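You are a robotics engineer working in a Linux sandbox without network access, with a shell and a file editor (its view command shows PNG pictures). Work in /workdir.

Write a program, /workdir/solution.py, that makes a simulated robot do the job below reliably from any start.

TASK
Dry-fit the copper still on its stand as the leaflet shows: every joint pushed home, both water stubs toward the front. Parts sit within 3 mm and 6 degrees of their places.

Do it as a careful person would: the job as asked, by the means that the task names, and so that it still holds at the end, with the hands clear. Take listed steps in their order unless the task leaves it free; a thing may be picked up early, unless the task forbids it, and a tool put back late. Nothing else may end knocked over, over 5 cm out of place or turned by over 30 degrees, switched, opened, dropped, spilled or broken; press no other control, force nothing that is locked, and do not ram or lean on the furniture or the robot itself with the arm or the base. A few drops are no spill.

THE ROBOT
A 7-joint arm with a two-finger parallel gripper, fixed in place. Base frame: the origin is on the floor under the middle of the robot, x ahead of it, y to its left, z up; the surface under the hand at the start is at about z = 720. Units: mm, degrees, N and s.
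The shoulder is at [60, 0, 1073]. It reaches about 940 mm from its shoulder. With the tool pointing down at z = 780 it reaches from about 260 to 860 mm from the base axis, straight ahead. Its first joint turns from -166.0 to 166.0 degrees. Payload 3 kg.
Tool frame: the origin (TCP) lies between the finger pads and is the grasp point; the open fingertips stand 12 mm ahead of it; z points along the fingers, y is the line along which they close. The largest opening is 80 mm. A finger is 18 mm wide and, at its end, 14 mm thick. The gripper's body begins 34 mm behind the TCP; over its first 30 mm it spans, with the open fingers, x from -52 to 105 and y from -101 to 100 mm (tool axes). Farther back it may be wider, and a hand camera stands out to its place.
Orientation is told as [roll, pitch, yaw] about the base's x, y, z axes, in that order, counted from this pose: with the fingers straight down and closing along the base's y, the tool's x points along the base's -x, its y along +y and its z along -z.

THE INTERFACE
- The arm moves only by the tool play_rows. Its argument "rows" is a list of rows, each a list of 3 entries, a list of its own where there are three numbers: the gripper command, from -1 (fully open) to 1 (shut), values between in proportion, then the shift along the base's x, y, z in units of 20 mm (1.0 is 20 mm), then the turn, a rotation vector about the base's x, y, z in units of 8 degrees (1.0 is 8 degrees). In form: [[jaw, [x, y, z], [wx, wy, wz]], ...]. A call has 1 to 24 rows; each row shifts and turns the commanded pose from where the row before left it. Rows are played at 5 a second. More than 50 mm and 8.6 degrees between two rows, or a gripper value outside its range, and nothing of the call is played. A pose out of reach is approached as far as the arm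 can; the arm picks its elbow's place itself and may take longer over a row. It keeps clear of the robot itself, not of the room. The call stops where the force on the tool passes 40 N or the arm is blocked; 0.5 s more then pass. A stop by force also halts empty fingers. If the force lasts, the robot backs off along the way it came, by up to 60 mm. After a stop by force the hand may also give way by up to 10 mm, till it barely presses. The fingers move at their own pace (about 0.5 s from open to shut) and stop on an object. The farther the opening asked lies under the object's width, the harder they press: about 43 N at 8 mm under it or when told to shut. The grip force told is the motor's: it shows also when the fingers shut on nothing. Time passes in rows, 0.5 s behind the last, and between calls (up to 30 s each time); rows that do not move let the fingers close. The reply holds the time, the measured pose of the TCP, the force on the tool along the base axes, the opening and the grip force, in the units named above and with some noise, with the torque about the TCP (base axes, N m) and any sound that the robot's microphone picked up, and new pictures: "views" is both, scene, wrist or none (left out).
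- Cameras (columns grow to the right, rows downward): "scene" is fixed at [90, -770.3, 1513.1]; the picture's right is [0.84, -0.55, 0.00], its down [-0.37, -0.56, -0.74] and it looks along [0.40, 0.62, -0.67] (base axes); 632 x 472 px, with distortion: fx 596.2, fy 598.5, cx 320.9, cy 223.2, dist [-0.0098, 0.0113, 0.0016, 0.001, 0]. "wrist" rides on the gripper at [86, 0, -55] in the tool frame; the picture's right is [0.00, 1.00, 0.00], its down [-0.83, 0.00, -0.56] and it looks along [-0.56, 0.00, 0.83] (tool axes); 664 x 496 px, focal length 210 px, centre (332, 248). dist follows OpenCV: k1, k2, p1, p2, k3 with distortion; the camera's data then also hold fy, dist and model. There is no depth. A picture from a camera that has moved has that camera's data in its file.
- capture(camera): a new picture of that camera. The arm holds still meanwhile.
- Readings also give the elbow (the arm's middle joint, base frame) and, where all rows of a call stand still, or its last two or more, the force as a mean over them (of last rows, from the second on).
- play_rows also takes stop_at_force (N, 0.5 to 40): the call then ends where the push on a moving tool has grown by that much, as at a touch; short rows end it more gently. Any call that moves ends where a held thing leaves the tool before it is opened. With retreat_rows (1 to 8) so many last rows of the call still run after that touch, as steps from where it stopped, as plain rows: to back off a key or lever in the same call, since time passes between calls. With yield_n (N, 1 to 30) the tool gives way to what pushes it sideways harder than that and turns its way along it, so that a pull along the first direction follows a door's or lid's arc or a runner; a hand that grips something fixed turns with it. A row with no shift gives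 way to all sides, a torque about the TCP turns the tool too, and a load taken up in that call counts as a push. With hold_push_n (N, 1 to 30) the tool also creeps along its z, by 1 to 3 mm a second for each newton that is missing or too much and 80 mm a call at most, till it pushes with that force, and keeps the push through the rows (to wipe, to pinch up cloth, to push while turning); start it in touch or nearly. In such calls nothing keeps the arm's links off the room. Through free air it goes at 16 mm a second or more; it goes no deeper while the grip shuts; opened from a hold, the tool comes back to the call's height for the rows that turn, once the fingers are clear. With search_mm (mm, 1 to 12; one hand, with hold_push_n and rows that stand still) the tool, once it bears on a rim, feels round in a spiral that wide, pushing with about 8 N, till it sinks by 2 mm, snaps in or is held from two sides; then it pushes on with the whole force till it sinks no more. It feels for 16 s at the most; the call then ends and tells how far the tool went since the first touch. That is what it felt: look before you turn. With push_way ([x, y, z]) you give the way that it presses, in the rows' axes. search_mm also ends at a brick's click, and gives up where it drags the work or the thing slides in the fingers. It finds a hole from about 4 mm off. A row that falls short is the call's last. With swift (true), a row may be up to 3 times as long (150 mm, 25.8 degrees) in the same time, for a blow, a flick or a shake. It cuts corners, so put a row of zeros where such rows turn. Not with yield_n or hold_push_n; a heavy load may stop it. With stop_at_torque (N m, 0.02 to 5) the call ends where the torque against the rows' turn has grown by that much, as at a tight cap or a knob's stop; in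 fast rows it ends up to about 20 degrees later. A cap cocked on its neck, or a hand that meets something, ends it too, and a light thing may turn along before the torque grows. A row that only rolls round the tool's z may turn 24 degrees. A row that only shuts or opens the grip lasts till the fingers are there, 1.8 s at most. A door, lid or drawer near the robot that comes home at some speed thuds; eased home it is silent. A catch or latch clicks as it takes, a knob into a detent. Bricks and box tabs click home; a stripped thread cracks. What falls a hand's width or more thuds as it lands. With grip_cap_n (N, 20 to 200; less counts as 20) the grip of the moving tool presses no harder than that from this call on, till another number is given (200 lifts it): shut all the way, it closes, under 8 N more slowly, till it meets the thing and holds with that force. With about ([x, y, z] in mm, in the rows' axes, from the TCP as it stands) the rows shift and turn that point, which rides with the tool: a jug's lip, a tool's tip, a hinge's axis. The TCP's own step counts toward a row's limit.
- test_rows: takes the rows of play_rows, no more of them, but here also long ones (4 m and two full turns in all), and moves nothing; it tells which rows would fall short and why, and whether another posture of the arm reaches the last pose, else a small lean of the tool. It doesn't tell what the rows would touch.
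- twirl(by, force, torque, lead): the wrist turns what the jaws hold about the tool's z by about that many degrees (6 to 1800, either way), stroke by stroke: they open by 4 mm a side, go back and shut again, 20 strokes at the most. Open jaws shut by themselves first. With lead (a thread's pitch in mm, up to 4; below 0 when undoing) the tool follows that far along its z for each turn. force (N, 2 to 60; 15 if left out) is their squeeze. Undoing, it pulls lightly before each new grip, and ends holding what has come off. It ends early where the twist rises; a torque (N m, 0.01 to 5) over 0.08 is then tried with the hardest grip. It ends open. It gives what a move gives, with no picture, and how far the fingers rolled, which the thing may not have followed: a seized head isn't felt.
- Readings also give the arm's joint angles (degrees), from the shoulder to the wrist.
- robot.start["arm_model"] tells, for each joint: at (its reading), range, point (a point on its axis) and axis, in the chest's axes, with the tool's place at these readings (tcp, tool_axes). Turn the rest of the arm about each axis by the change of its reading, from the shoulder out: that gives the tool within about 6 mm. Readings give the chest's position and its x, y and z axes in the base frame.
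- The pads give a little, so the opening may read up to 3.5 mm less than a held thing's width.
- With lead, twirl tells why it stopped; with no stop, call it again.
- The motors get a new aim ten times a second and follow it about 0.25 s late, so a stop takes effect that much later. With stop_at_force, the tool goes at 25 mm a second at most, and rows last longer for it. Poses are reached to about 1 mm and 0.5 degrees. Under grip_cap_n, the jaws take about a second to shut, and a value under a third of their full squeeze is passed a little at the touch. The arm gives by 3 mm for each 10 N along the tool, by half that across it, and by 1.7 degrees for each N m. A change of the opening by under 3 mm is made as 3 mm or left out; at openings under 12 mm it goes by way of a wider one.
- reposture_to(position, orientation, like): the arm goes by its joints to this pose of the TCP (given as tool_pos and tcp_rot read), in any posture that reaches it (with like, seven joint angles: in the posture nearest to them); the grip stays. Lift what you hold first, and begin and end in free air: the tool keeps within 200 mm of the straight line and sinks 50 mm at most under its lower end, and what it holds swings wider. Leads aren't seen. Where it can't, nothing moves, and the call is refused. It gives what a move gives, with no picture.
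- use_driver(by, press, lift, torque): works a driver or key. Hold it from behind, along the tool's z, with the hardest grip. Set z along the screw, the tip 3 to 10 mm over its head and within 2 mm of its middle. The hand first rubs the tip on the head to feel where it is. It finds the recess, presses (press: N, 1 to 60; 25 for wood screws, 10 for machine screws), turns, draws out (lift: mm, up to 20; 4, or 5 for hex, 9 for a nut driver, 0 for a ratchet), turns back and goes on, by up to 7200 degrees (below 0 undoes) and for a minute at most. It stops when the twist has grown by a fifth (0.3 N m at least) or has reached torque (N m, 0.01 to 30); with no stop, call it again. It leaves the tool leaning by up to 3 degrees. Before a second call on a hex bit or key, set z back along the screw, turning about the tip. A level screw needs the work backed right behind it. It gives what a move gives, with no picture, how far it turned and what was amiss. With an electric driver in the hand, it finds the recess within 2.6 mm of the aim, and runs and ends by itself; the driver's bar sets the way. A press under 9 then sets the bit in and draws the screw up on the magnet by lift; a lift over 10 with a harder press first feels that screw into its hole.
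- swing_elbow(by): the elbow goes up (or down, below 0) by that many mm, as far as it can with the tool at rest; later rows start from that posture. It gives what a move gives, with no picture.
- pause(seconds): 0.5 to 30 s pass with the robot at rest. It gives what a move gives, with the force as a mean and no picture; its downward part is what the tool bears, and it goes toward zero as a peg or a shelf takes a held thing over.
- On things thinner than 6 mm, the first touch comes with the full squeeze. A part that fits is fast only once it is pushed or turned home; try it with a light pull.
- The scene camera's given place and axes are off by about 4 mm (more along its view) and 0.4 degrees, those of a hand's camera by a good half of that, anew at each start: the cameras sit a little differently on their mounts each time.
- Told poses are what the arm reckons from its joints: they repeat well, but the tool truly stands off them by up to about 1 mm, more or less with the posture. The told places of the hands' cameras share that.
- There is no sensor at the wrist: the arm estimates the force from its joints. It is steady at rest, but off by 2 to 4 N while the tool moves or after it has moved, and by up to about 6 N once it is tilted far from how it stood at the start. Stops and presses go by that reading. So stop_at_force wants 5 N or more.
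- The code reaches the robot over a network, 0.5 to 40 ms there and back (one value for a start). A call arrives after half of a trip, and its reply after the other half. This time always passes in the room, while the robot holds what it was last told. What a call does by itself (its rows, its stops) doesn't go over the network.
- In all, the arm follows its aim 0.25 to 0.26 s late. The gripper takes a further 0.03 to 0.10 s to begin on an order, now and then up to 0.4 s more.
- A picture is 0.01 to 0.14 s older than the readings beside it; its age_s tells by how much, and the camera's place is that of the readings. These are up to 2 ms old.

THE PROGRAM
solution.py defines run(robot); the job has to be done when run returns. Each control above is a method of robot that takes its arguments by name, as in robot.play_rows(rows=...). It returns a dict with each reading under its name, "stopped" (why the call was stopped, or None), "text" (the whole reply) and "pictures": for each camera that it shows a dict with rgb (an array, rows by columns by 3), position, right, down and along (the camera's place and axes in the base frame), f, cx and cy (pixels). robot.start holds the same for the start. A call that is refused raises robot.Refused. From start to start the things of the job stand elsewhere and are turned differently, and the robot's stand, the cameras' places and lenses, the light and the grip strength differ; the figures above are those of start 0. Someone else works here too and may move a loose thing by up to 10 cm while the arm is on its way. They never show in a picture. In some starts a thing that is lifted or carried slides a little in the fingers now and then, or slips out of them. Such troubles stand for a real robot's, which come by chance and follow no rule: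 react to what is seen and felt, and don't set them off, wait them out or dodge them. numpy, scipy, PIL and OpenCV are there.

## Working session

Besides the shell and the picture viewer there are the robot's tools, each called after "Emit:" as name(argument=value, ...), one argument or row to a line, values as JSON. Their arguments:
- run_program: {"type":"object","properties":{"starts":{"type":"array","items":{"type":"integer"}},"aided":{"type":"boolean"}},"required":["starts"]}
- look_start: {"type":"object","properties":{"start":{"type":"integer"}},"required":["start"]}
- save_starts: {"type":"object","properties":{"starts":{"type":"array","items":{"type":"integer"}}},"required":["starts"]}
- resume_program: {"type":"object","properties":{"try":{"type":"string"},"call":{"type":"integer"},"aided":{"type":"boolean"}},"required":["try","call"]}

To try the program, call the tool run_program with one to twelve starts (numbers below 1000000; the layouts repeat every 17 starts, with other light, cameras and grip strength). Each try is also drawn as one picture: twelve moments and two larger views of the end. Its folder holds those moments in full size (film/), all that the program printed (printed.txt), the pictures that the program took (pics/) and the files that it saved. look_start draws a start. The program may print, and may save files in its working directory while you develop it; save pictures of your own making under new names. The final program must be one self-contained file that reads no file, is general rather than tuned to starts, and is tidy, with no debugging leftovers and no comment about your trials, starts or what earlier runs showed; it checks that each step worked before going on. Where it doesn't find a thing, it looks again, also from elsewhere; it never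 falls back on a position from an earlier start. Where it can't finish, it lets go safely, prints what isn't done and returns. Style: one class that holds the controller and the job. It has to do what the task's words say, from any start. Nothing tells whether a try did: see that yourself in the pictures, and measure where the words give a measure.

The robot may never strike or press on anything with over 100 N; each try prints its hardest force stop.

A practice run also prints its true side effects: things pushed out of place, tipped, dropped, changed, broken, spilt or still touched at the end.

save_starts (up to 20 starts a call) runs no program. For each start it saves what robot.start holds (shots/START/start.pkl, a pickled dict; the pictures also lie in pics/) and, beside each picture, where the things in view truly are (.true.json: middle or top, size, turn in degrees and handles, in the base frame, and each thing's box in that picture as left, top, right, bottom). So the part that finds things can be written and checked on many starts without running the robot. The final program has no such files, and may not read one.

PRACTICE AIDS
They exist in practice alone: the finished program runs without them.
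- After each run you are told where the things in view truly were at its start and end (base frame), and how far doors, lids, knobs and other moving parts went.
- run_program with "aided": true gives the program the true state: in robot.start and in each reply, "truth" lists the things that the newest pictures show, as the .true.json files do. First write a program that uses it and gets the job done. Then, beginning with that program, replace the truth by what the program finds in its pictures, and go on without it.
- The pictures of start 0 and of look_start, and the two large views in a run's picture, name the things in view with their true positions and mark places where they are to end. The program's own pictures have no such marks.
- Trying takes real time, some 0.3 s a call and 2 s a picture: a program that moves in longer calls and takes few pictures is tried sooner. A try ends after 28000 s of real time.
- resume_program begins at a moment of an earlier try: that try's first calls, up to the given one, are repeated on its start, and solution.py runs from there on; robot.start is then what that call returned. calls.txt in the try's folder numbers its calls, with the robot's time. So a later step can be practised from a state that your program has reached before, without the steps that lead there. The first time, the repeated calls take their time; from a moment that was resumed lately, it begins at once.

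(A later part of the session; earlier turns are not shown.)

Emit:
run_program(
  starts=[153,154,155,156,157,158,159,160,161,162,163,164],
)

```text
start 153: the program ran to its end; ended at 1185 s after 798 calls; force stops 0; side effects: none; picture: runs/026_start153/film.png
truly, at the start (base frame, mm): riveted copper boiler middle [579.0, 306.0, 774.0], turned 149.0 degrees; vapour cone middle [339.0, 268.0, 761.0], turned 165.0 degrees; still collar middle [565.0, 120.0, 745.0], turned -90.0 degrees; still cap middle [470.0, 120.0, 745.0], turned -90.0 degrees; column tube middle [344.0, -240.0, 772.0], turned -65.0 degrees; column reducer middle [380.0, 120.0, 766.0], turned -90.0 degrees; copper stub middle [491.0, -435.0, 755.0], turned -170.0 degrees; long condenser pipe middle [575.0, -390.0, 869.0], turned -90.0 degrees; jacket tee middle [490.0, -312.0, 761.0], turned -90.0 degrees; water jacket middle [575.0, -465.0, 792.0], turned -90.0 degrees; jacket tee middle [589.0, -544.0, 749.0], turned -28.0 degrees; copper stub middle [400.0, -335.0, 748.0], turned -90.0 degrees; copper stub middle [400.0, -405.0, 748.0], turned -90.0 degrees; swan neck middle [359.0, -20.0, 749.0], turned 75.0 degrees; still stand middle [500.0, -95.0, 772.0], turned -90.0 degrees; still kit board middle [465.0, -95.0, 751.0], turned -90.0 degrees
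truly, at the end (base frame, mm): riveted copper boiler middle [500.0, -39.0, 784.0], turned -89.0 degrees; vapour cone middle [500.0, -40.0, 848.0], turned 133.0 degrees; still collar middle [500.0, -40.0, 878.0], turned 166.0 degrees; still cap middle [501.0, -40.0, 893.0], turned -16.0 degrees; column tube middle [501.0, -40.0, 932.0], turned 128.0 degrees; column reducer middle [500.0, -40.0, 978.0], turned -118.0 degrees; copper stub middle [500.0, -40.0, 1023.0], turned -80.0 degrees; long condenser pipe middle [500.0, -190.0, 909.0], turned -78.0 degrees; jacket tee middle [493.0, -190.0, 841.0], turned -180.0 degrees; water jacket middle [501.0, -190.0, 911.0], turned -30.0 degrees; jacket tee middle [493.0, -190.0, 981.0], turned -178.0 degrees; copper stub middle [462.0, -190.0, 839.0], turned -87.0 degrees; copper stub middle [462.0, -191.0, 979.0], turned -78.0 degrees; swan neck middle [500.0, -115.0, 1050.0], turned -90.0 degrees
The still is dry-fitted.
fitted 14 t 1185.0 real 2264 pics 155

start 154: the program ran to its end; ended at 1085 s after 708 calls; force stops 0; side effects: none; picture: runs/026_start154/film.png
truly, at the start (base frame, mm): riveted copper boiler middle [209.0, 760.0, 774.0], turned 1.0 degrees; vapour cone middle [83.0, 623.0, 761.0], turned -80.0 degrees; still collar middle [315.0, 626.0, 745.0], turned -45.0 degrees; still cap middle [247.0, 559.0, 745.0], turned -45.0 degrees; column tube middle [428.0, 183.0, 772.0], turned -81.0 degrees; column reducer middle [184.0, 495.0, 766.0], turned -45.0 degrees; copper stub middle [679.0, 163.0, 755.0], turned -45.0 degrees; long condenser pipe middle [682.0, 272.0, 869.0], turned -45.0 degrees; jacket tee middle [567.0, 267.0, 761.0], turned -45.0 degrees; water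 jacket middle [735.0, 219.0, 792.0], turned -45.0 degrees; jacket tee middle [621.0, 81.0, 761.0], turned -112.0 degrees; copper stub middle [520.0, 187.0, 748.0], turned -45.0 degrees; copper stub middle [569.0, 138.0, 748.0], turned -45.0 degrees; swan neck middle [255.0, 366.0, 749.0], turned 132.0 degrees; still kit board middle [396.0, 403.0, 751.0], turned -45.0 degrees; still stand middle [421.0, 428.0, 772.0], turned -45.0 degrees
truly, at the end (base frame, mm): riveted copper boiler middle [382.0, 467.0, 784.0], turned -44.0 degrees; vapour cone middle [382.0, 467.0, 848.0], turned -36.0 degrees; still collar middle [382.0, 467.0, 878.0], turned 44.0 degrees; still cap middle [382.0, 467.0, 893.0], turned 122.0 degrees; column tube middle [382.0, 467.0, 932.0], turned 142.0 degrees; column reducer middle [382.0, 467.0, 978.0], turned 89.0 degrees; long condenser pipe middle [488.0, 361.0, 909.0], turned -15.0 degrees; jacket tee middle [483.0, 356.0, 841.0], turned -135.0 degrees; water jacket middle [488.0, 360.0, 911.0], turned 15.0 degrees; jacket tee middle [483.0, 356.0, 981.0], turned -135.0 degrees; copper stub middle [461.0, 334.0, 839.0], turned -37.0 degrees; copper stub middle [461.0, 334.0, 979.0], turned -36.0 degrees; swan neck middle [435.0, 414.0, 1050.0], turned 135.0 degrees
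The still is dry-fitted.
fitted 14 t 1085.0 real 2103 pics 140

start 155: the program ran to its end; ended at 1057 s after 679 calls; force stops 0; side effects: none; picture: runs/026_start155/film.png
truly, at the start (base frame, mm): riveted copper boiler middle [244.0, 739.0, 774.0], turned -45.0 degrees; vapour cone middle [120.0, 654.0, 761.0], turned 126.0 degrees; still collar middle [350.0, 661.0, 745.0], turned -45.0 degrees; still cap middle [283.0, 594.0, 745.0], turned -45.0 degrees; column tube middle [474.0, 272.0, 772.0], turned -144.0 degrees; column reducer middle [219.0, 530.0, 766.0], turned -45.0 degrees; copper stub middle [653.0, 165.0, 755.0], turned 157.0 degrees; long condenser pipe middle [718.0, 308.0, 869.0], turned -45.0 degrees; jacket tee middle [602.0, 303.0, 761.0], turned -45.0 degrees; water jacket middle [771.0, 255.0, 792.0], turned -45.0 degrees; jacket tee middle [760.0, 133.0, 749.0], turned -166.0 degrees; copper stub middle [555.0, 223.0, 748.0], turned -45.0 degrees; copper stub middle [605.0, 173.0, 748.0], turned -45.0 degrees; swan neck middle [329.0, 385.0, 749.0], turned 133.0 degrees; still kit board middle [431.0, 438.0, 751.0], turned -45.0 degrees; still stand middle [456.0, 463.0, 772.0], turned -45.0 degrees
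truly, at the end (base frame, mm): riveted copper boiler middle [417.0, 502.0, 784.0], turned -45.0 degrees; vapour cone middle [417.0, 502.0, 848.0], turned -25.0 degrees; still collar middle [417.0, 502.0, 878.0], turned 14.0 degrees; still cap middle [417.0, 502.0, 893.0], turned -76.0 degrees; column tube middle [417.0, 502.0, 932.0], turned -130.0 degrees; column reducer middle [417.0, 502.0, 978.0], turned 134.0 degrees; copper stub middle [417.0, 502.0, 1023.0], turned -23.0 degrees; long condenser pipe middle [523.0, 396.0, 909.0], turned 165.0 degrees; jacket tee middle [518.0, 391.0, 841.0], turned -135.0 degrees; water jacket middle [523.0, 396.0, 911.0], turned 29.0 degrees; jacket tee middle [518.0, 391.0, 981.0], turned -135.0 degrees; copper stub middle [496.0, 369.0, 838.0], turned -42.0 degrees; copper stub middle [496.0, 369.0, 979.0], turned -36.0 degrees; swan neck middle [470.0, 449.0, 1050.0], turned -45.0 degrees
The still is dry-fitted.
fitted 14 t 1057.2 real 1892 pics 131

start 156: the program ran to its end; ended at 1360 s after 893 calls; force stops 0; side effects: none; picture: runs/026_start156/film.png
truly, at the start (base frame, mm): riveted copper boiler middle [545.0, 453.0, 771.0], turned -119.0 degrees; vapour cone middle [335.0, 380.0, 759.0], turned 51.0 degrees; still collar middle [565.0, 220.0, 745.0], turned -90.0 degrees; still cap middle [470.0, 220.0, 745.0], turned -90.0 degrees; column tube middle [429.0, -175.0, 772.0], turned -94.0 degrees; column reducer middle [380.0, 220.0, 766.0], turned -90.0 degrees; copper stub middle [465.0, -356.0, 755.0], turned -35.0 degrees; long condenser pipe middle [575.0, -290.0, 869.0], turned -90.0 degrees; jacket tee middle [490.0, -212.0, 761.0], turned -90.0 degrees; water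 jacket middle [575.0, -365.0, 792.0], turned -90.0 degrees; jacket tee middle [656.0, -239.0, 749.0], turned 12.0 degrees; copper stub middle [400.0, -235.0, 748.0], turned -90.0 degrees; copper stub middle [400.0, -305.0, 748.0], turned -90.0 degrees; swan neck middle [315.0, -102.0, 744.0], turned 103.0 degrees; still stand middle [500.0, 5.0, 772.0], turned -90.0 degrees; still kit board middle [465.0, 5.0, 751.0], turned -90.0 degrees
truly, at the end (base frame, mm): riveted copper boiler middle [500.0, 60.0, 784.0], turned -87.0 degrees; vapour cone middle [500.0, 60.0, 848.0], turned -140.0 degrees; still collar middle [500.0, 60.0, 878.0], turned 18.0 degrees; still cap middle [500.0, 60.0, 893.0], turned 13.0 degrees; column tube middle [500.0, 60.0, 932.0], turned -91.0 degrees; column reducer middle [500.0, 60.0, 978.0], turned 93.0 degrees; copper stub middle [501.0, 60.0, 1023.0], turned -109.0 degrees; long condenser pipe middle [500.0, -90.0, 909.0], turned 101.0 degrees; jacket tee middle [493.0, -90.0, 841.0], turned -180.0 degrees; water jacket middle [500.0, -90.0, 911.0], turned -115.0 degrees; jacket tee middle [494.0, -90.0, 981.0], turned 180.0 degrees; copper stub middle [462.0, -90.0, 838.0], turned -87.0 degrees; copper stub middle [463.0, -90.0, 980.0], turned -89.0 degrees; swan neck middle [500.0, -15.0, 1050.0], turned -90.0 degrees
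The still is dry-fitted.
fitted 14 t 1360.4 real 2590 pics 177

start 157: the program ran to its end; ended at 1058 s after 696 calls; force stops 0; side effects: none; picture: runs/026_start157/film.png
truly, at the start (base frame, mm): riveted copper boiler middle [118.0, 750.0, 774.0], turned -148.0 degrees; vapour cone middle [-6.0, 622.0, 758.0], turned 14.0 degrees; still collar middle [279.0, 661.0, 745.0], turned -45.0 degrees; still cap middle [212.0, 594.0, 745.0], turned -45.0 degrees; column tube middle [642.0, 451.0, 740.0], turned 133.0 degrees; column reducer middle [148.0, 530.0, 766.0], turned -45.0 degrees; copper stub middle [616.0, 142.0, 755.0], turned -116.0 degrees; long condenser pipe middle [647.0, 308.0, 869.0], turned -45.0 degrees; jacket tee middle [532.0, 303.0, 761.0], turned -45.0 degrees; water jacket middle [700.0, 255.0, 792.0], turned -45.0 degrees; jacket tee middle [591.0, 214.0, 761.0], turned 23.0 degrees; copper stub middle [484.0, 223.0, 748.0], turned -45.0 degrees; copper stub middle [534.0, 173.0, 748.0], turned -45.0 degrees; swan neck middle [313.0, 291.0, 749.0], turned -29.0 degrees; still kit board middle [361.0, 438.0, 751.0], turned -45.0 degrees; still stand middle [385.0, 463.0, 772.0], turned -45.0 degrees
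truly, at the end (base frame, mm): riveted copper boiler middle [346.0, 503.0, 784.0], turned -44.0 degrees; vapour cone middle [346.0, 502.0, 848.0], turned 90.0 degrees; still collar middle [346.0, 502.0, 878.0], turned -164.0 degrees; still cap middle [346.0, 501.0, 893.0], turned 16.0 degrees; column tube middle [347.0, 501.0, 932.0], turned -63.0 degrees; column reducer middle [346.0, 501.0, 978.0], turned 17.0 degrees; copper stub middle [346.0, 501.0, 1023.0], turned -26.0 degrees; long condenser pipe middle [453.0, 396.0, 909.0], turned -56.0 degrees; jacket tee middle [448.0, 391.0, 841.0], turned -135.0 degrees; water jacket middle [453.0, 396.0, 911.0], turned -61.0 degrees; jacket tee middle [448.0, 391.0, 981.0], turned -135.0 degrees; copper stub middle [426.0, 369.0, 838.0], turned -42.0 degrees; copper stub middle [426.0, 369.0, 980.0], turned -37.0 degrees; swan neck middle [400.0, 448.0, 1050.0], turned -45.0 degrees
The still is dry-fitted.
fitted 14 t 1057.8 real 2031 pics 139

start 158: the program ran to its end; ended at 1084 s after 727 calls; force stops 0; side effects: none; picture: runs/026_start158/film.png
truly, at the start (base frame, mm): riveted copper boiler middle [282.0, 740.0, 774.0], turned -46.0 degrees; vapour cone middle [120.0, 662.0, 760.0], turned 49.0 degrees; still collar middle [385.0, 626.0, 745.0], turned -45.0 degrees; still cap middle [318.0, 559.0, 745.0], turned -45.0 degrees; column tube middle [693.0, 325.0, 772.0], turned -45.0 degrees; column reducer middle [211.0, 491.0, 766.0], turned 157.0 degrees; copper stub middle [701.0, 151.0, 755.0], turned 154.0 degrees; long condenser pipe middle [753.0, 272.0, 869.0], turned -45.0 degrees; jacket tee middle [638.0, 267.0, 761.0], turned -45.0 degrees; water jacket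 middle [806.0, 219.0, 792.0], turned -45.0 degrees; jacket tee middle [749.0, 126.0, 761.0], turned 121.0 degrees; copper stub middle [590.0, 187.0, 748.0], turned -45.0 degrees; copper stub middle [640.0, 138.0, 748.0], turned -45.0 degrees; swan neck middle [352.0, 293.0, 744.0], turned -10.0 degrees
truly, at the end (base frame, mm): riveted copper boiler middle [452.0, 467.0, 784.0], turned -45.0 degrees; vapour cone middle [452.0, 467.0, 848.0], turned -86.0 degrees; still collar middle [452.0, 467.0, 878.0], turned 60.0 degrees; still cap middle [452.0, 467.0, 893.0], turned 3.0 degrees; column tube middle [453.0, 467.0, 932.0], turned 0.0 degrees; column reducer middle [453.0, 467.0, 978.0], turned 52.0 degrees; copper stub middle [453.0, 467.0, 1023.0], turned -40.0 degrees; long condenser pipe middle [559.0, 361.0, 909.0], turned 178.0 degrees; jacket tee middle [554.0, 356.0, 841.0], turned -135.0 degrees; water jacket middle [559.0, 360.0, 911.0], turned -31.0 degrees; jacket tee middle [554.0, 356.0, 981.0], turned -134.0 degrees; copper stub middle [532.0, 334.0, 839.0], turned -42.0 degrees; copper stub middle [532.0, 333.0, 980.0], turned -37.0 degrees; swan neck middle [506.0, 414.0, 1050.0], turned -45.0 degrees
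The still is dry-fitted.
fitted 14 t 1083.9 real 2040 pics 135

start 159: the program ran to its end; ended at 1116 s after 754 calls; force stops 0; side effects: none; picture: runs/026_start159/film.png
truly, at the start (base frame, mm): riveted copper boiler middle [574.0, 359.0, 774.0], turned -101.0 degrees; vapour cone middle [343.0, 437.0, 756.0], turned 111.0 degrees; still collar middle [565.0, 220.0, 745.0], turned -90.0 degrees; still cap middle [470.0, 220.0, 745.0], turned -90.0 degrees; column tube middle [685.0, -135.0, 741.0], turned -94.0 degrees; column reducer middle [357.0, 280.0, 766.0], turned -36.0 degrees; copper stub middle [459.0, -353.0, 755.0], turned 47.0 degrees; long condenser pipe middle [575.0, -290.0, 869.0], turned -90.0 degrees; jacket tee middle [490.0, -212.0, 761.0], turned -90.0 degrees; water jacket middle [575.0, -365.0, 792.0], turned -90.0 degrees; jacket tee middle [660.0, -359.0, 739.0], turned -96.0 degrees; copper stub middle [400.0, -235.0, 748.0], turned -90.0 degrees; copper stub middle [400.0, -305.0, 748.0], turned -90.0 degrees; swan neck middle [333.0, 123.0, 749.0], turned 92.0 degrees; still stand middle [500.0, 5.0, 772.0], turned -90.0 degrees; still kit board middle [465.0, 5.0, 751.0], turned -90.0 degrees
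truly, at the end (base frame, mm): riveted copper boiler middle [500.0, 60.0, 784.0], turned -88.0 degrees; vapour cone middle [500.0, 60.0, 848.0], turned 174.0 degrees; still collar middle [500.0, 60.0, 878.0], turned 168.0 degrees; still cap middle [500.0, 59.0, 893.0], turned 33.0 degrees; column tube middle [500.0, 59.0, 932.0], turned -101.0 degrees; column reducer middle [500.0, 59.0, 978.0], turned -89.0 degrees; copper stub middle [500.0, 59.0, 1023.0], turned 16.0 degrees; long condenser pipe middle [500.0, -90.0, 909.0], turned 120.0 degrees; jacket tee middle [493.0, -90.0, 841.0], turned 180.0 degrees; water jacket middle [500.0, -90.0, 911.0], turned -111.0 degrees; jacket tee middle [493.0, -90.0, 981.0], turned -180.0 degrees; copper stub middle [462.0, -90.0, 838.0], turned -87.0 degrees; copper stub middle [462.0, -90.0, 979.0], turned -80.0 degrees; swan neck middle [500.0, -15.0, 1050.0], turned 90.0 degrees
The still is dry-fitted.
fitted 14 t 1115.6 real 2033 pics 157

start 160: the program ran to its end; ended at 1344 s after 868 calls; force stops 0; side effects: none; picture: runs/026_start160/film.png
truly, at the start (base frame, mm): riveted copper boiler middle [238.0, 792.0, 772.0], turned 79.0 degrees; vapour cone middle [109.0, 654.0, 760.0], turned -32.0 degrees; still collar middle [385.0, 626.0, 745.0], turned -45.0 degrees; still cap middle [318.0, 559.0, 745.0], turned -45.0 degrees; column tube middle [638.0, 522.0, 740.0], turned -45.0 degrees; column reducer middle [255.0, 495.0, 766.0], turned -45.0 degrees; copper stub middle [717.0, 163.0, 755.0], turned -79.0 degrees; long condenser pipe middle [753.0, 272.0, 869.0], turned -45.0 degrees; jacket tee middle [638.0, 267.0, 761.0], turned -45.0 degrees; water jacket middle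 [806.0, 219.0, 792.0], turned -45.0 degrees; jacket tee middle [761.0, 202.0, 761.0], turned 45.0 degrees; copper stub middle [590.0, 187.0, 748.0], turned -45.0 degrees; copper stub middle [640.0, 138.0, 748.0], turned -45.0 degrees; swan neck middle [431.0, 233.0, 749.0], turned 135.0 degrees; still kit board middle [467.0, 403.0, 751.0], turned -45.0 degrees; still stand middle [491.0, 428.0, 772.0], turned -45.0 degrees
truly, at the end (base frame, mm): riveted copper boiler middle [453.0, 467.0, 784.0], turned -44.0 degrees; vapour cone middle [453.0, 467.0, 848.0], turned 70.0 degrees; still collar middle [453.0, 466.0, 878.0], turned 102.0 degrees; still cap middle [454.0, 466.0, 893.0], turned 166.0 degrees; column tube middle [453.0, 466.0, 932.0], turned 100.0 degrees; column reducer middle [454.0, 467.0, 978.0], turned -15.0 degrees; copper stub middle [454.0, 467.0, 1023.0], turned 115.0 degrees; long condenser pipe middle [559.0, 361.0, 909.0], turned 165.0 degrees; jacket tee middle [554.0, 356.0, 841.0], turned -135.0 degrees; water jacket middle [559.0, 360.0, 911.0], turned 15.0 degrees; jacket tee middle [554.0, 355.0, 981.0], turned -135.0 degrees; copper stub middle [532.0, 334.0, 838.0], turned -43.0 degrees; copper stub middle [532.0, 334.0, 979.0], turned -36.0 degrees; swan neck middle [506.0, 413.0, 1050.0], turned 135.0 degrees
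The still is dry-fitted.
fitted 14 t 1343.9 real 2352 pics 180

start 161: the program ran to its end; ended at 1115 s after 745 calls; force stops 0; side effects: none; picture: runs/026_start161/film.png
truly, at the start (base frame, mm): riveted copper boiler middle [555.0, 372.0, 774.0], turned -73.0 degrees; vapour cone middle [341.0, 428.0, 757.0], turned -54.0 degrees; still collar middle [565.0, 220.0, 745.0], turned -90.0 degrees; still cap middle [470.0, 220.0, 745.0], turned -90.0 degrees; column tube middle [336.0, -197.0, 772.0], turned 66.0 degrees; column reducer middle [380.0, 220.0, 766.0], turned -90.0 degrees; copper stub middle [480.0, -352.0, 755.0], turned -178.0 degrees; long condenser pipe middle [575.0, -290.0, 869.0], turned -90.0 degrees; jacket tee middle [490.0, -212.0, 761.0], turned -90.0 degrees; water jacket middle [575.0, -365.0, 792.0], turned -90.0 degrees; jacket tee middle [646.0, -248.0, 749.0], turned -63.0 degrees; copper stub middle [400.0, -235.0, 748.0], turned -90.0 degrees; copper stub middle [400.0, -305.0, 748.0], turned -90.0 degrees; swan neck middle [325.0, 86.0, 744.0], turned -113.0 degrees; still stand middle [500.0, 5.0, 772.0], turned -90.0 degrees; still kit board middle [465.0, 5.0, 751.0], turned -90.0 degrees
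truly, at the end (base frame, mm): riveted copper boiler middle [500.0, 61.0, 784.0], turned -90.0 degrees; vapour cone middle [500.0, 60.0, 848.0], turned -8.0 degrees; still collar middle [501.0, 60.0, 878.0], turned 61.0 degrees; still cap middle [500.0, 60.0, 893.0], turned 138.0 degrees; column tube middle [500.0, 60.0, 932.0], turned 22.0 degrees; column reducer middle [501.0, 60.0, 978.0], turned 136.0 degrees; copper stub middle [501.0, 59.0, 1023.0], turned 47.0 degrees; long condenser pipe middle [500.0, -90.0, 909.0], turned 104.0 degrees; jacket tee middle [493.0, -90.0, 841.0], turned -180.0 degrees; water jacket middle [500.0, -90.0, 911.0], turned 84.0 degrees; jacket tee middle [493.0, -90.0, 981.0], turned 180.0 degrees; copper stub middle [462.0, -90.0, 838.0], turned -87.0 degrees; copper stub middle [462.0, -90.0, 979.0], turned -81.0 degrees; swan neck middle [500.0, -16.0, 1050.0], turned -91.0 degrees
The still is dry-fitted.
fitted 14 t 1114.5 real 2029 pics 154

start 162: the program ran to its end; ended at 1396 s after 879 calls; force stops 0; side effects: none; picture: runs/026_start162/film.png
truly, at the start (base frame, mm): riveted copper boiler middle [131.0, 820.0, 774.0], turned -56.0 degrees; vapour cone middle [-44.0, 663.0, 758.0], turned -22.0 degrees; still collar middle [244.0, 696.0, 745.0], turned -45.0 degrees; still cap middle [177.0, 629.0, 745.0], turned -45.0 degrees; column tube middle [403.0, 305.0, 772.0], turned -43.0 degrees; column reducer middle [113.0, 566.0, 766.0], turned -45.0 degrees; copper stub middle [614.0, 221.0, 755.0], turned -60.0 degrees; long condenser pipe middle [612.0, 343.0, 869.0], turned -45.0 degrees; jacket tee middle [496.0, 338.0, 761.0], turned -45.0 degrees; water jacket middle [665.0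, 290.0, 792.0], turned -45.0 degrees; jacket tee middle [716.0, 227.0, 749.0], turned 47.0 degrees; copper stub middle [449.0, 258.0, 748.0], turned -45.0 degrees; copper stub middle [499.0, 209.0, 748.0], turned -45.0 degrees; swan neck middle [168.0, 441.0, 749.0], turned 122.0 degrees; still stand middle [350.0, 499.0, 772.0], turned -45.0 degrees; still kit board middle [325.0, 474.0, 751.0], turned -45.0 degrees
truly, at the end (base frame, mm): riveted copper boiler middle [312.0, 538.0, 784.0], turned -45.0 degrees; vapour cone middle [312.0, 538.0, 848.0], turned 54.0 degrees; still collar middle [311.0, 538.0, 878.0], turned 30.0 degrees; still cap middle [311.0, 538.0, 893.0], turned 15.0 degrees; column tube middle [311.0, 538.0, 932.0], turned 62.0 degrees; column reducer middle [311.0, 538.0, 978.0], turned 45.0 degrees; copper stub middle [311.0, 538.0, 1023.0], turned 105.0 degrees; long condenser pipe middle [417.0, 431.0, 909.0], turned 31.0 degrees; jacket tee middle [412.0, 427.0, 841.0], turned -135.0 degrees; water jacket middle [417.0, 431.0, 911.0], turned 0.0 degrees; jacket tee middle [697.0, 219.0, 735.0], turned -9.0 degrees; copper stub middle [390.0, 404.0, 839.0], turned -42.0 degrees; copper stub middle [499.0, 209.0, 748.0], turned -45.0 degrees; swan neck middle [168.0, 441.0, 749.0], turned 122.0 degrees
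Not done: upper tee, upper water stub, swan neck 
fitted 11 t 1396.0 real 2273 pics 200

start 163: the program ran to its end; ended at 1375 s after 970 calls; force stops 0; side effects: none; picture: runs/026_start163/film.png
truly, at the start (base frame, mm): riveted copper boiler middle [181.0, 700.0, 774.0], turned -25.0 degrees; vapour cone middle [19.0, 532.0, 761.0], turned -174.0 degrees; still collar middle [279.0, 590.0, 745.0], turned -45.0 degrees; still cap middle [212.0, 523.0, 745.0], turned -45.0 degrees; column tube middle [547.0, 296.0, 772.0], turned 76.0 degrees; column reducer middle [148.0, 460.0, 766.0], turned -45.0 degrees; copper stub middle [584.0, 117.0, 755.0], turned -44.0 degrees; long condenser pipe middle [647.0, 237.0, 869.0], turned -45.0 degrees; jacket tee middle [532.0, 232.0, 761.0], turned -45.0 degrees; water jacket middle [700.0, 184.0, 792.0], turned -45.0 degrees; jacket tee middle [688.0, 308.0, 749.0], turned -57.0 degrees; copper stub middle [484.0, 152.0, 748.0], turned -45.0 degrees; copper stub middle [534.0, 103.0, 748.0], turned -45.0 degrees; swan neck middle [308.0, 215.0, 749.0], turned -38.0 degrees; still kit board middle [361.0, 368.0, 751.0], turned -45.0 degrees; still stand middle [385.0, 392.0, 772.0], turned -45.0 degrees
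truly, at the end (base frame, mm): riveted copper boiler middle [346.0, 432.0, 784.0], turned -46.0 degrees; vapour cone middle [346.0, 432.0, 848.0], turned -12.0 degrees; still collar middle [346.0, 432.0, 878.0], turned 43.0 degrees; still cap middle [347.0, 432.0, 893.0], turned 39.0 degrees; column tube middle [347.0, 432.0, 932.0], turned -80.0 degrees; column reducer middle [346.0, 432.0, 978.0], turned -46.0 degrees; copper stub middle [347.0, 432.0, 1023.0], turned 15.0 degrees; long condenser pipe middle [452.0, 325.0, 909.0], turned -105.0 degrees; jacket tee middle [448.0, 320.0, 841.0], turned -135.0 degrees; water jacket middle [452.0, 325.0, 911.0], turned -30.0 degrees; jacket tee middle [447.0, 320.0, 981.0], turned -137.0 degrees; copper stub middle [426.0, 298.0, 838.0], turned -42.0 degrees; copper stub middle [425.0, 299.0, 979.0], turned -38.0 degrees; swan neck middle [400.0, 379.0, 1050.0], turned -45.0 degrees
The still is dry-fitted.
fitted 14 t 1375.3 real 2501 pics 188

start 164: the program ran to its end; ended at 1164 s after 797 calls; force stops 0; side effects: none; picture: runs/026_start164/film.png
truly, at the start (base frame, mm): riveted copper boiler middle [182.0, 661.0, 774.0], turned 85.0 degrees; vapour cone middle [74.0, 516.0, 761.0], turned -25.0 degrees; still collar middle [315.0, 555.0, 745.0], turned -45.0 degrees; still cap middle [247.0, 488.0, 745.0], turned -45.0 degrees; column tube middle [622.0, 255.0, 772.0], turned -45.0 degrees; column reducer middle [184.0, 424.0, 766.0], turned -45.0 degrees; copper stub middle [635.0, 76.0, 755.0], turned 32.0 degrees; long condenser pipe middle [682.0, 202.0, 869.0], turned -45.0 degrees; jacket tee middle [567.0, 197.0, 761.0], turned -45.0 degrees; water jacket middle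 [735.0, 148.0, 792.0], turned -45.0 degrees; jacket tee middle [490.0, 37.0, 761.0], turned -140.0 degrees; copper stub middle [520.0, 117.0, 748.0], turned -45.0 degrees; copper stub middle [569.0, 67.0, 748.0], turned -45.0 degrees; swan neck middle [272.0, 296.0, 749.0], turned 164.0 degrees
truly, at the end (base frame, mm): riveted copper boiler middle [382.0, 397.0, 784.0], turned -44.0 degrees; vapour cone middle [382.0, 397.0, 848.0], turned -175.0 degrees; still collar middle [382.0, 396.0, 878.0], turned 135.0 degrees; still cap middle [382.0, 396.0, 893.0], turned 45.0 degrees; column tube middle [382.0, 396.0, 932.0], turned -60.0 degrees; column reducer middle [382.0, 396.0, 978.0], turned 165.0 degrees; copper stub middle [382.0, 396.0, 1023.0], turned -74.0 degrees; long condenser pipe middle [488.0, 290.0, 909.0], turned -105.0 degrees; jacket tee middle [483.0, 285.0, 841.0], turned -135.0 degrees; water jacket middle [487.0, 290.0, 911.0], turned 15.0 degrees; jacket tee middle [483.0, 285.0, 981.0], turned -135.0 degrees; copper stub middle [461.0, 263.0, 838.0], turned -42.0 degrees; copper stub middle [460.0, 263.0, 979.0], turned -35.0 degrees; swan neck middle [435.0, 343.0, 1050.0], turned -45.0 degrees
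The still is dry-fitted.
fitted 14 t 1164.2 real 2418 pics 132
```

```bash
cd /workdir; ls runs | tail -15; cat runs/026_start162/log.txt | cut -c1-220 | tail -150
```

```text
025_start150
025_start151
025_start152
026_start153
026_start154
026_start155
026_start156
026_start157
026_start158
026_start159
026_start160
026_start161
026_start162
026_start163
026_start164
[162 220s 342r v33] held cone 0.55 0.58 F [ 2. -3.  0.]
[171 234s 373r v35] measure boiler 0.64 [-0.38  0.1  -0.16] [-0.01  0.01 -0.  ] F [ 2. -3. -2.]
[171 234s 373r v35] held cone 0.59 0.64 F [ 2. -3. -2.]
[173 238s 381r v35] enter 8.40 [0. 0. 0.] 3.03 [ 0.08 -0.21] F [ 1. -4. -1.]
[174 240s 392r v35] push 12 -0.37 True F [ 0. -3.  2.]
[181 248s 403r v37] inspect vapour cone [0.82 0.8  0.77 0.75] [-0.46  0.03 -0.34] [ 0.15  0.02 75.1 ] F [ 1. -2.  1.]
[181 248s 403r v37] === checkpoint 2 F [ 1. -2.  1.]
[181 248s 403r v37] plan collar 0.77 [ 0.  0. 19.] [ 0.  0. -1.] 90 F [ 1. -2.  1.]
[188 260s 417r v39] measure collar 0.76 [ 0.31  0.3  -0.67] [ 0.  0. -0.] F [-0. -1.  2.]
[192 266s 422r v39] gripped 56.60 57.20 [0.28 0.37 0.05] [ 0.05  0.09 -0.13] F [ 2. -2.  2.]
[193 266s 423r v40] held collar 0.55 0.71 F [ 2. -2.  2.]
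[202 281s 442r v42] measure cone 0.79 [ 0.28  0.51 -0.13] [-0.02 -0.07 -0.  ] F [ 1. -1. -0.]
[202 281s 443r v42] held collar 0.74 0.60 F [ 1. -1. -0.]
[207 287s 449r v42] enter 12.50 [0. 0. 0.] 7.17 [ 0.15 -0.92] F [ 0. -2.  2.]
[209 291s 457r v42] push 12 0.37 True F [-0. -1.  3.]
[216 298s 467r v44] inspect collar [0.6  0.58 0.56 0.56] [ 0.82 -0.22  0.38] [ 0.23  0.08 90.1 ] F [ 1. -0.  1.]
[216 298s 467r v44] === checkpoint 3 F [ 1. -0.  1.]
[216 298s 467r v44] plan cap 0.74 [ 0.  0. 26.] [ 0.  0. -1.] -15 F [ 1. -0.  1.]
[224 308s 479r v46] measure cap 0.71 [-0.52 -0.21 -1.05] [0. 0. 0.] F [ 1. -1.  1.]
[228 314s 487r v46] gripped 43.70 45 [-0.2  -0.35 -0.03] [-0.07 -0.12 -0.13] F [ 1. -2.  0.]
[229 314s 489r v47] held cap 0.55 0.64 F [ 1. -2.  0.]
[239 328s 517r v49] measure collar 0.82 [-0.38 -0.62 -0.54] [-0.06  0.    0.  ] F [-0. -2.  2.]
[239 328s 517r v49] held cap 0.67 0.66 F [-0. -2.  2.]
[241 332s 521r v49] enter 11.40 [0. 0. 0.] 6.60 [-0.51 -0.29] F [ 0. -3.  2.]
[243 335s 529r v49] push 12 -0.10 True F [ 1. -3.  2.]
[250 342s 540r v51] inspect cap [0.75 0.73 0.7  0.68] [-0.22  0.31  0.07] [  0.05  -0.07 -15.  ] F [-1. -0.  3.]
[250 342s 540r v51] === checkpoint 4 F [-1. -0.  3.]
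[250 342s 541r v51] plan column tube 0.79 [ 0.  0. 66.] [ 0.  0. -1.] 45 F [-1. -0.  3.]
[259 356s 555r v53] measure column 0.66 [-0.57  0.1  -0.79] [0. 0. 0.] F [-1. -2.  1.]
[264 363s 563r v53] gripped 40.90 41 [-0.09 -0.32  0.28] [0.03 0.1  0.07] F [ 1. -1. -0.]
[265 363s 565r v54] held column 0.55 0.63 F [ 1. -1. -0.]
[276 379s 596r v56] measure cap 0.79 [-0.29 -0.07 -0.09] [ 0.03  0.03 -0.  ] F [ 1. -2.  0.]
[276 379s 596r v56] held column 0.64 0.68 F [ 1. -2.  0.]
[278 382s 602r v56] enter 15.30 [0. 0. 0.] 9.96 [-0.53 -0.  ] F [ 0. -3. -0.]
[280 386s 613r v56] push 12 0.06 True F [-1. -3.  2.]
[287 393s 624r v58] inspect column tube [0.77 0.74 0.39 0.7 ] [-0.18 -0.    0.15] [ 0.13 -0.16 45.  ] F [ 0. -0.  0.]
[287 393s 624r v58] === checkpoint 5 F [ 0. -0.  0.]
[287 393s 625r v58] plan reducer 0.78 [ 0.  0. 64.] [ 0.  0. -1.] -15 F [ 0. -0.  0.]
[297 408s 642r v60] measure reducer 0.78 [-0.68  0.31 -0.83] [ 0.  0. -0.] F [-0. -2.  1.]
[304 416s 652r v60] gripped 18.40 18.10 [-0.89 -0.54 -0.12] [-0.1   0.03  0.37] F [ 1. -1.  0.]
[305 416s 653r v61] held reducer 0.55 0.74 F [ 1. -1.  0.]
[313 429s 681r v63] measure column 0.89 [-0.44  0.28  0.13] [ 0.   -0.02  0.  ] F [ 0. -2.  0.]
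[313 429s 681r v63] held reducer 0.75 0.82 F [ 0. -2.  0.]
[317 435s 694r v63] enter 27.60 [0. 0. 0.] 22.56 [ 0.01 -0.06] F [ 2. -4. -1.]
[319 439s 707r v63] push 12 -0.34 True F [ 1. -2.  1.]
[326 446s 716r v65] inspect reducer [0.83 0.81 0.21 0.23] [-0.1  -0.4  -0.48] [ -0.09   0.07 -14.8 ] F [ 0. -2.  1.]
[326 446s 716r v65] === checkpoint 6 F [ 0. -2.  1.]
[326 446s 716r v65] plan riser stub 0.70 [ 0.  0. 38.] [ 0.  0. -1.] 75 F [ 0. -2.  1.]
[333 459s 728r v67] measure stub 0.79 [-0.28  0.28 -0.38] [ 0.  0. -0.] F [-0. -2.  2.]
[337 464s 732r v67] gripped 15.40 15.80 [-0.02 -0.21 -0.05] [ 0.1   0.   -0.03] F [ 1. -2.  3.]
[338 464s 733r v68] held stub 0.55 0.79 F [ 1. -2.  3.]
[346 480s 751r v70] measure reducer 0.82 [-0.04  0.31  0.39] [-0.03  0.04 -0.  ] F [ 1. -1.  1.]
[346 480s 751r v70] held stub 0.80 0.81 F [ 1. -1.  1.]
[351 486s 758r v70] enter 12.30 [0. 0. 0.] 7.08 [-0.53 -0.24] F [ 0. -2.  1.]
[353 490s 770r v70] push 12 -0.32 True F [ 1. -1.  3.]
[360 497s 781r v72] inspect riser stub [0.86 0.84 0.44 0.78] [ 0.22  0.43 -0.48] [ 0.25 -0.08 74.9 ] F [2. 1. 0.]
[360 497s 781r v72] === checkpoint 7 F [2. 1. 0.]
[360 497s 781r v72] plan condenser pipe 0.40 [  0.   0. 260.] [ 0.  0. -1.] 75 F [2. 1. 0.]
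[368 510s 796r v74] measure pipe 0.83 [-0.67  0.8  -0.09] [0. 0. 0.] F [ 0. -1.  0.]
[375 518s 807r v74] gripped 15.60 15.70 [ 0.07 -0.33 -0.26] [ 0.35 -0.21 -0.03] F [1. 0. 1.]
[376 518s 809r v75] held pipe 0.55 0.76 F [1. 0. 1.]
[385 531s 838r v77] held pipe 0.79 0.78 F [ 1. -2.  0.]
[387 535s 845r v77] enter 40.10 [0. 0. 0.] 34.48 [-0.48 -0.09] F [ 0. -1. -0.]
[389 539s 857r v77] push 12 -0.52 True F [ 0. -2.  1.]
[396 547s 867r v79] inspect condenser pipe [0.81 0.79 0.76 0.74] [-0.  -0.  -0.2] [-0.02 -0.06 75.07] F [ 1. -2.  1.]
[396 547s 867r v79] === checkpoint 8 F [ 1. -2.  1.]
[404 584s 929r v81] measure tee 0.74 [-0.49  0.23 -0.47] [-0.07  0.01 -0.37] F [ 0. -1.  1.]
[411 593s 939r v81] gripped 25.50 24.60 [ 0.33 -0.02 -0.3 ] [-0.26 -0.08 -0.17] F [ 0. -1.  0.]
[415 600s 967r v81] plan lower tee 5.10 [-7.61  0.    2.53] [0.95 0.   0.31] 0 F [ 2. -2. -1.]
[426 627s 992r v83] measure tee 0.74 [-0.09 -0.07 -0.67] [-0.1   0.14  0.39] F [-2.  0.  1.]
[430 633s 999r v83] gripped 24.60 24.60 [-0.01  0.17  0.09] [ 0.12 -0.15  0.13] F [-1.  1.  1.]
[431 633s 1000r v84] held tee 0.55 0.73 F [-1.  1.  1.]
[440 646s 1016r v86] measure pipe 0.87 [-0.    0.   -0.24] [-0.11 -0.03  0.  ] F [-1.  1.  0.]
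[440 646s 1016r v86] held tee 0.65 0.65 F [-1.  1.  0.]
[442 650s 1021r v86] enter 233.80 [0. 0. 0.] 228.36 [0.18 0.41] F [-2.  1.  2.]
[445 663s 1057r v86] push 12 -0.54 True F [-1.  0.  3.]
[452 670s 1067r v88] measure pipe 0.00 [0.   0.   0.44] [  0.13   0.02 -75.07] F [-1.  0.  1.]
[452 670s 1070r v88] inspect lower tee [0.71 0.69 0.66 0.64] [-0.09  0.27  0.1 ] [-0.48  0.04 -0.04] F [-1.  0.  1.]
[452 670s 1070r v88] === checkpoint 9 F [-1.  0.  1.]
[452 670s 1099r v88] plan lower water stub 2.63 [ 7.61  0.   25.47] [-0.95  0.   -0.31] 315 F [-1.  0.  1.]
[459 702s 1127r v90] measure stub 0.73 [ 0.34  0.79 -0.16] [0. 0. 0.] F [-1.  1.  2.]
[466 710s 1134r v90] gripped 14.50 15.80 [0.02 0.33 0.08] [-0.    0.   -0.03] F [-0.  0.  1.]
[467 710s 1135r v91] held stub 0.55 0.40 F [-0.  0.  1.]
[475 721s 1157r v93] measure tee 0.66 [-0.45  0.16  0.26] [-0.18 -0.59  0.67] F [-1. -2.  1.]
[475 721s 1157r v93] held stub 0.66 0.48 F [-1. -2.  1.]
[477 727s 1169r v93] plug 0 -0.99 2.91 False F [-1.  0.  2.]
[479 730s 1179r v93] pushed -2.15 False F [-5. -3.  3.]
[486 738s 1196r v95] measure tee 0.66 [ 0.35 -0.84 -0.36] [ 2.22 -0.31  0.9 ] F [-2. -1. -1.]
[486 738s 1196r v95] inspect lower water stub [0.65 0.67 0.41 0.62] [-0.87  0.02 -0.67] [32.83 28.97  1.22] F [-2. -1. -1.]
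[486 738s 1196r v95] === checkpoint 10 F [-2. -1. -1.]
[486 738s 1204r v95] plan water jacket 2.73 [ 0.  0. 95.] [ 0.91  0.   -0.42] 45 F [-2. -1. -1.]
[493 756s 1224r v97] measure jacket 0.89 [-0.03  0.11  0.2 ] [ 0.  0. -0.] F [-1.  1.  1.]
[498 763s 1235r v97] gripped 21.20 22 [-0.2  -0.41  0.28] [-0.1   0.04  0.06] F [ 1. -1.  0.]
[499 763s 1237r v98] held jacket 0.55 0.71 F [ 1. -1.  0.]
[507 775s 1273r v100] measure pipe 0.71 [0.   0.   0.62] [  0.25  -0.1  -75.07] F [-1.  1.  1.]
[507 775s 1273r v100] measure tee 0.00 [0. 0. 0.] [0. 0. 0.] F [-1.  1.  1.]
[507 775s 1273r v100] held jacket 0.76 0.82 F [-1.  1.  1.]
[509 778s 1281r v100] enter 195.10 [0. 0. 0.] 190.31 [ 0.61 -0.2 ] F [-2. -1. -0.]
[513 790s 1308r v100] enter 19 [-0.07 -0.22  0.  ] 14.31 [ 0.16 -0.2 ] F [-0.  1.  0.]
[515 793s 1326r v100] push 12 0.51 True F [-2.  0.  3.]
[522 800s 1337r v102] measure pipe 0.74 [ 0.  -0.  -0.5] [-0.02  0.07 -0.  ] F [-0. -0.  0.]
[522 800s 1339r v102] measure tee 0.60 [-0.26  0.52  0.02] [-1.44  0.97 -0.08] F [-0. -0.  0.]
[522 800s 1340r v102] inspect water jacket [0.86 0.84 0.75 0.74] [-0.16 -0.08 -0.26] [-0.04  0.13 44.96] F [-0. -0.  0.]
[522 800s 1340r v102] === checkpoint 11 F [-0. -0.  0.]
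[522 800s 1367r v102] plan upper tee 3.51 [ 6.3   0.   37.93] [-0.79  0.   -0.62] 0 F [-0. -0.  0.]
[530 825s 1392r v104] measure tee 0.77 [-0.25  0.08 -0.19] [0.   0.   0.03] F [-1.  1. -0.]
[534 831s 1398r v104] gripped 23.50 24.60 [-0.23  0.32 -0.23] [-0.01 -0.06 -0.01] F [-0.  1.  2.]
[535 831s 1399r v105] held tee 0.55 0.26 F [-0.  1.  2.]
   STOP 536 stopped in row 5: the held thing left the tool; the commanded pose is now the measured one
[536 833s 1403r v105] SETBACK  the tee slipped out of the fingers F [-1. -0. -1.]
[567 867s 1447r v114] kit again 0.80 [-0.27 -0.08 -0.13] [-0.01 -0.01  0.01] F [ 1. -2.  2.]
[567 867s 1456r v114] stock: gone ['tee'] found [('tee', 1.13)] F [ 1. -2.  2.]
[589 900s 1520r v120] missing ['tee'] F [ 1. -1.  1.]
[589 900s 1520r v120] === checkpoint 11 F [ 1. -1.  1.]
[589 900s 1520r v120] SETBACK  no tee was found F [ 1. -1.  1.]
[620 951s 1578r v129] kit again 0.82 [-0.1   0.23 -0.15] [ 0.01  0.01 -0.02] F [ 0. -1.  1.]
[620 951s 1585r v129] stock: gone [] found [('tee', 1.08)] F [ 0. -1.  1.]
[631 972s 1627r v132] found tee 1.24 [538.8  384.68 745.23] [ 0.65  0.76 -0.01] F [ 1. -1.  1.]
[631 972s 1627r v132] missing [] F [ 1. -1.  1.]
[631 972s 1627r v132] === checkpoint 11 F [ 1. -1.  1.]
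[631 972s 1636r v132] plan upper tee 6.65 [-7.61  0.   58.47] [ 0.95  0.   -0.31] -75 F [ 1. -1.  1.]
[640 1010s 1675r v134] measure tee 0.26 [ 1.22 -0.6   0.11] [15.22 17.53  0.83] F [ 1. -2.  0.]
[640 1010s 1675r v134] SETBACK  a part is no longer where it was F [ 1. -2.  0.]
[673 1046s 1719r v143] kit again 0.82 [-0.15  0.09 -0.08] [-0.01 -0.   -0.  ] F [ 1. -2.  0.]
[673 1046s 1725r v143] stock: gone ['tee'] found [('tee', 1.22)] F [ 1. -2.  0.]
[688 1071s 1762r v146] found tee 1.16 [107.87 548.24 747.27] [ 0.52  0.85 -0.02] F [ 1. -1.  2.]
[688 1071s 1762r v146] missing [] F [ 1. -1.  2.]
[688 1071s 1762r v146] === checkpoint 11 F [ 1. -1.  2.]
[688 1071s 1769r v146] plan upper tee 4.33 [-6.3   0.   60.93] [ 0.79  0.   -0.62] 0 F [ 1. -1.  2.]
[698 1106s 1804r v148] measure tee 0.18 [ 0.    7.31 -0.16] [-10.26 -16.59  -0.37] F [ 2. -3.  1.]
[698 1106s 1804r v148] SETBACK  a part is no longer where it was F [ 2. -3.  1.]
[728 1137s 1848r v157] kit again 0.80 [-0.27 -0.07 -0.09] [-0.02 -0.01  0.  ] F [ 1. -0.  1.]
[728 1137s 1855r v157] stock: gone ['tee'] found [('tee', 1.01)] F [ 1. -0.  1.]
[746 1165s 1927r v163] missing ['tee'] F [ 1. -1.  3.]
[746 1165s 1927r v163] === checkpoint 11 F [ 1. -1.  3.]
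[746 1165s 1927r v163] SETBACK  no tee was found F [ 1. -1.  3.]
[777 1218s 1989r v172] kit again 0.82 [-0.1   0.22 -0.11] [ 0.01  0.01 -0.01] F [ 1. -1.  2.]
[777 1218s 1996r v172] stock: gone [] found [('tee', 1.24)] F [ 1. -1.  2.]
[792 1242s 2042r v175] missing ['tee'] F [ 2. -1.  1.]
[792 1242s 2042r v175] === checkpoint 11 F [ 2. -1.  1.]
[792 1242s 2042r v175] SETBACK  no tee was found F [ 2. -1.  1.]
[824 1289s 2101r v184] kit again 0.82 [-0.18  0.16 -0.13] [-0.01  0.    0.  ] F [ 0. -1.  1.]
[824 1289s 2106r v184] stock: gone [] found [('tee', 1.15)] F [ 0. -1.  1.]
[834 1308s 2146r v187] missing ['tee'] F [ 1. -2.  1.]
[834 1308s 2146r v187] === checkpoint 11 F [ 1. -2.  1.]
[834 1308s 2146r v187] SETBACK  no tee was found F [ 1. -2.  1.]
[865 1356s 2209r v196] kit again 0.80 [-0.11 -0.13 -0.09] [-0.01 -0.01 -0.  ] F [2. 0. 2.]
[865 1356s 2216r v196] stock: gone [] found [('tee', 1.04)] F [2. 0. 2.]
[874 1373s 2253r v199] missing ['tee'] F [ 1. -2.  2.]
[874 1373s 2253r v199] === checkpoint 11 F [ 1. -2.  2.]
```

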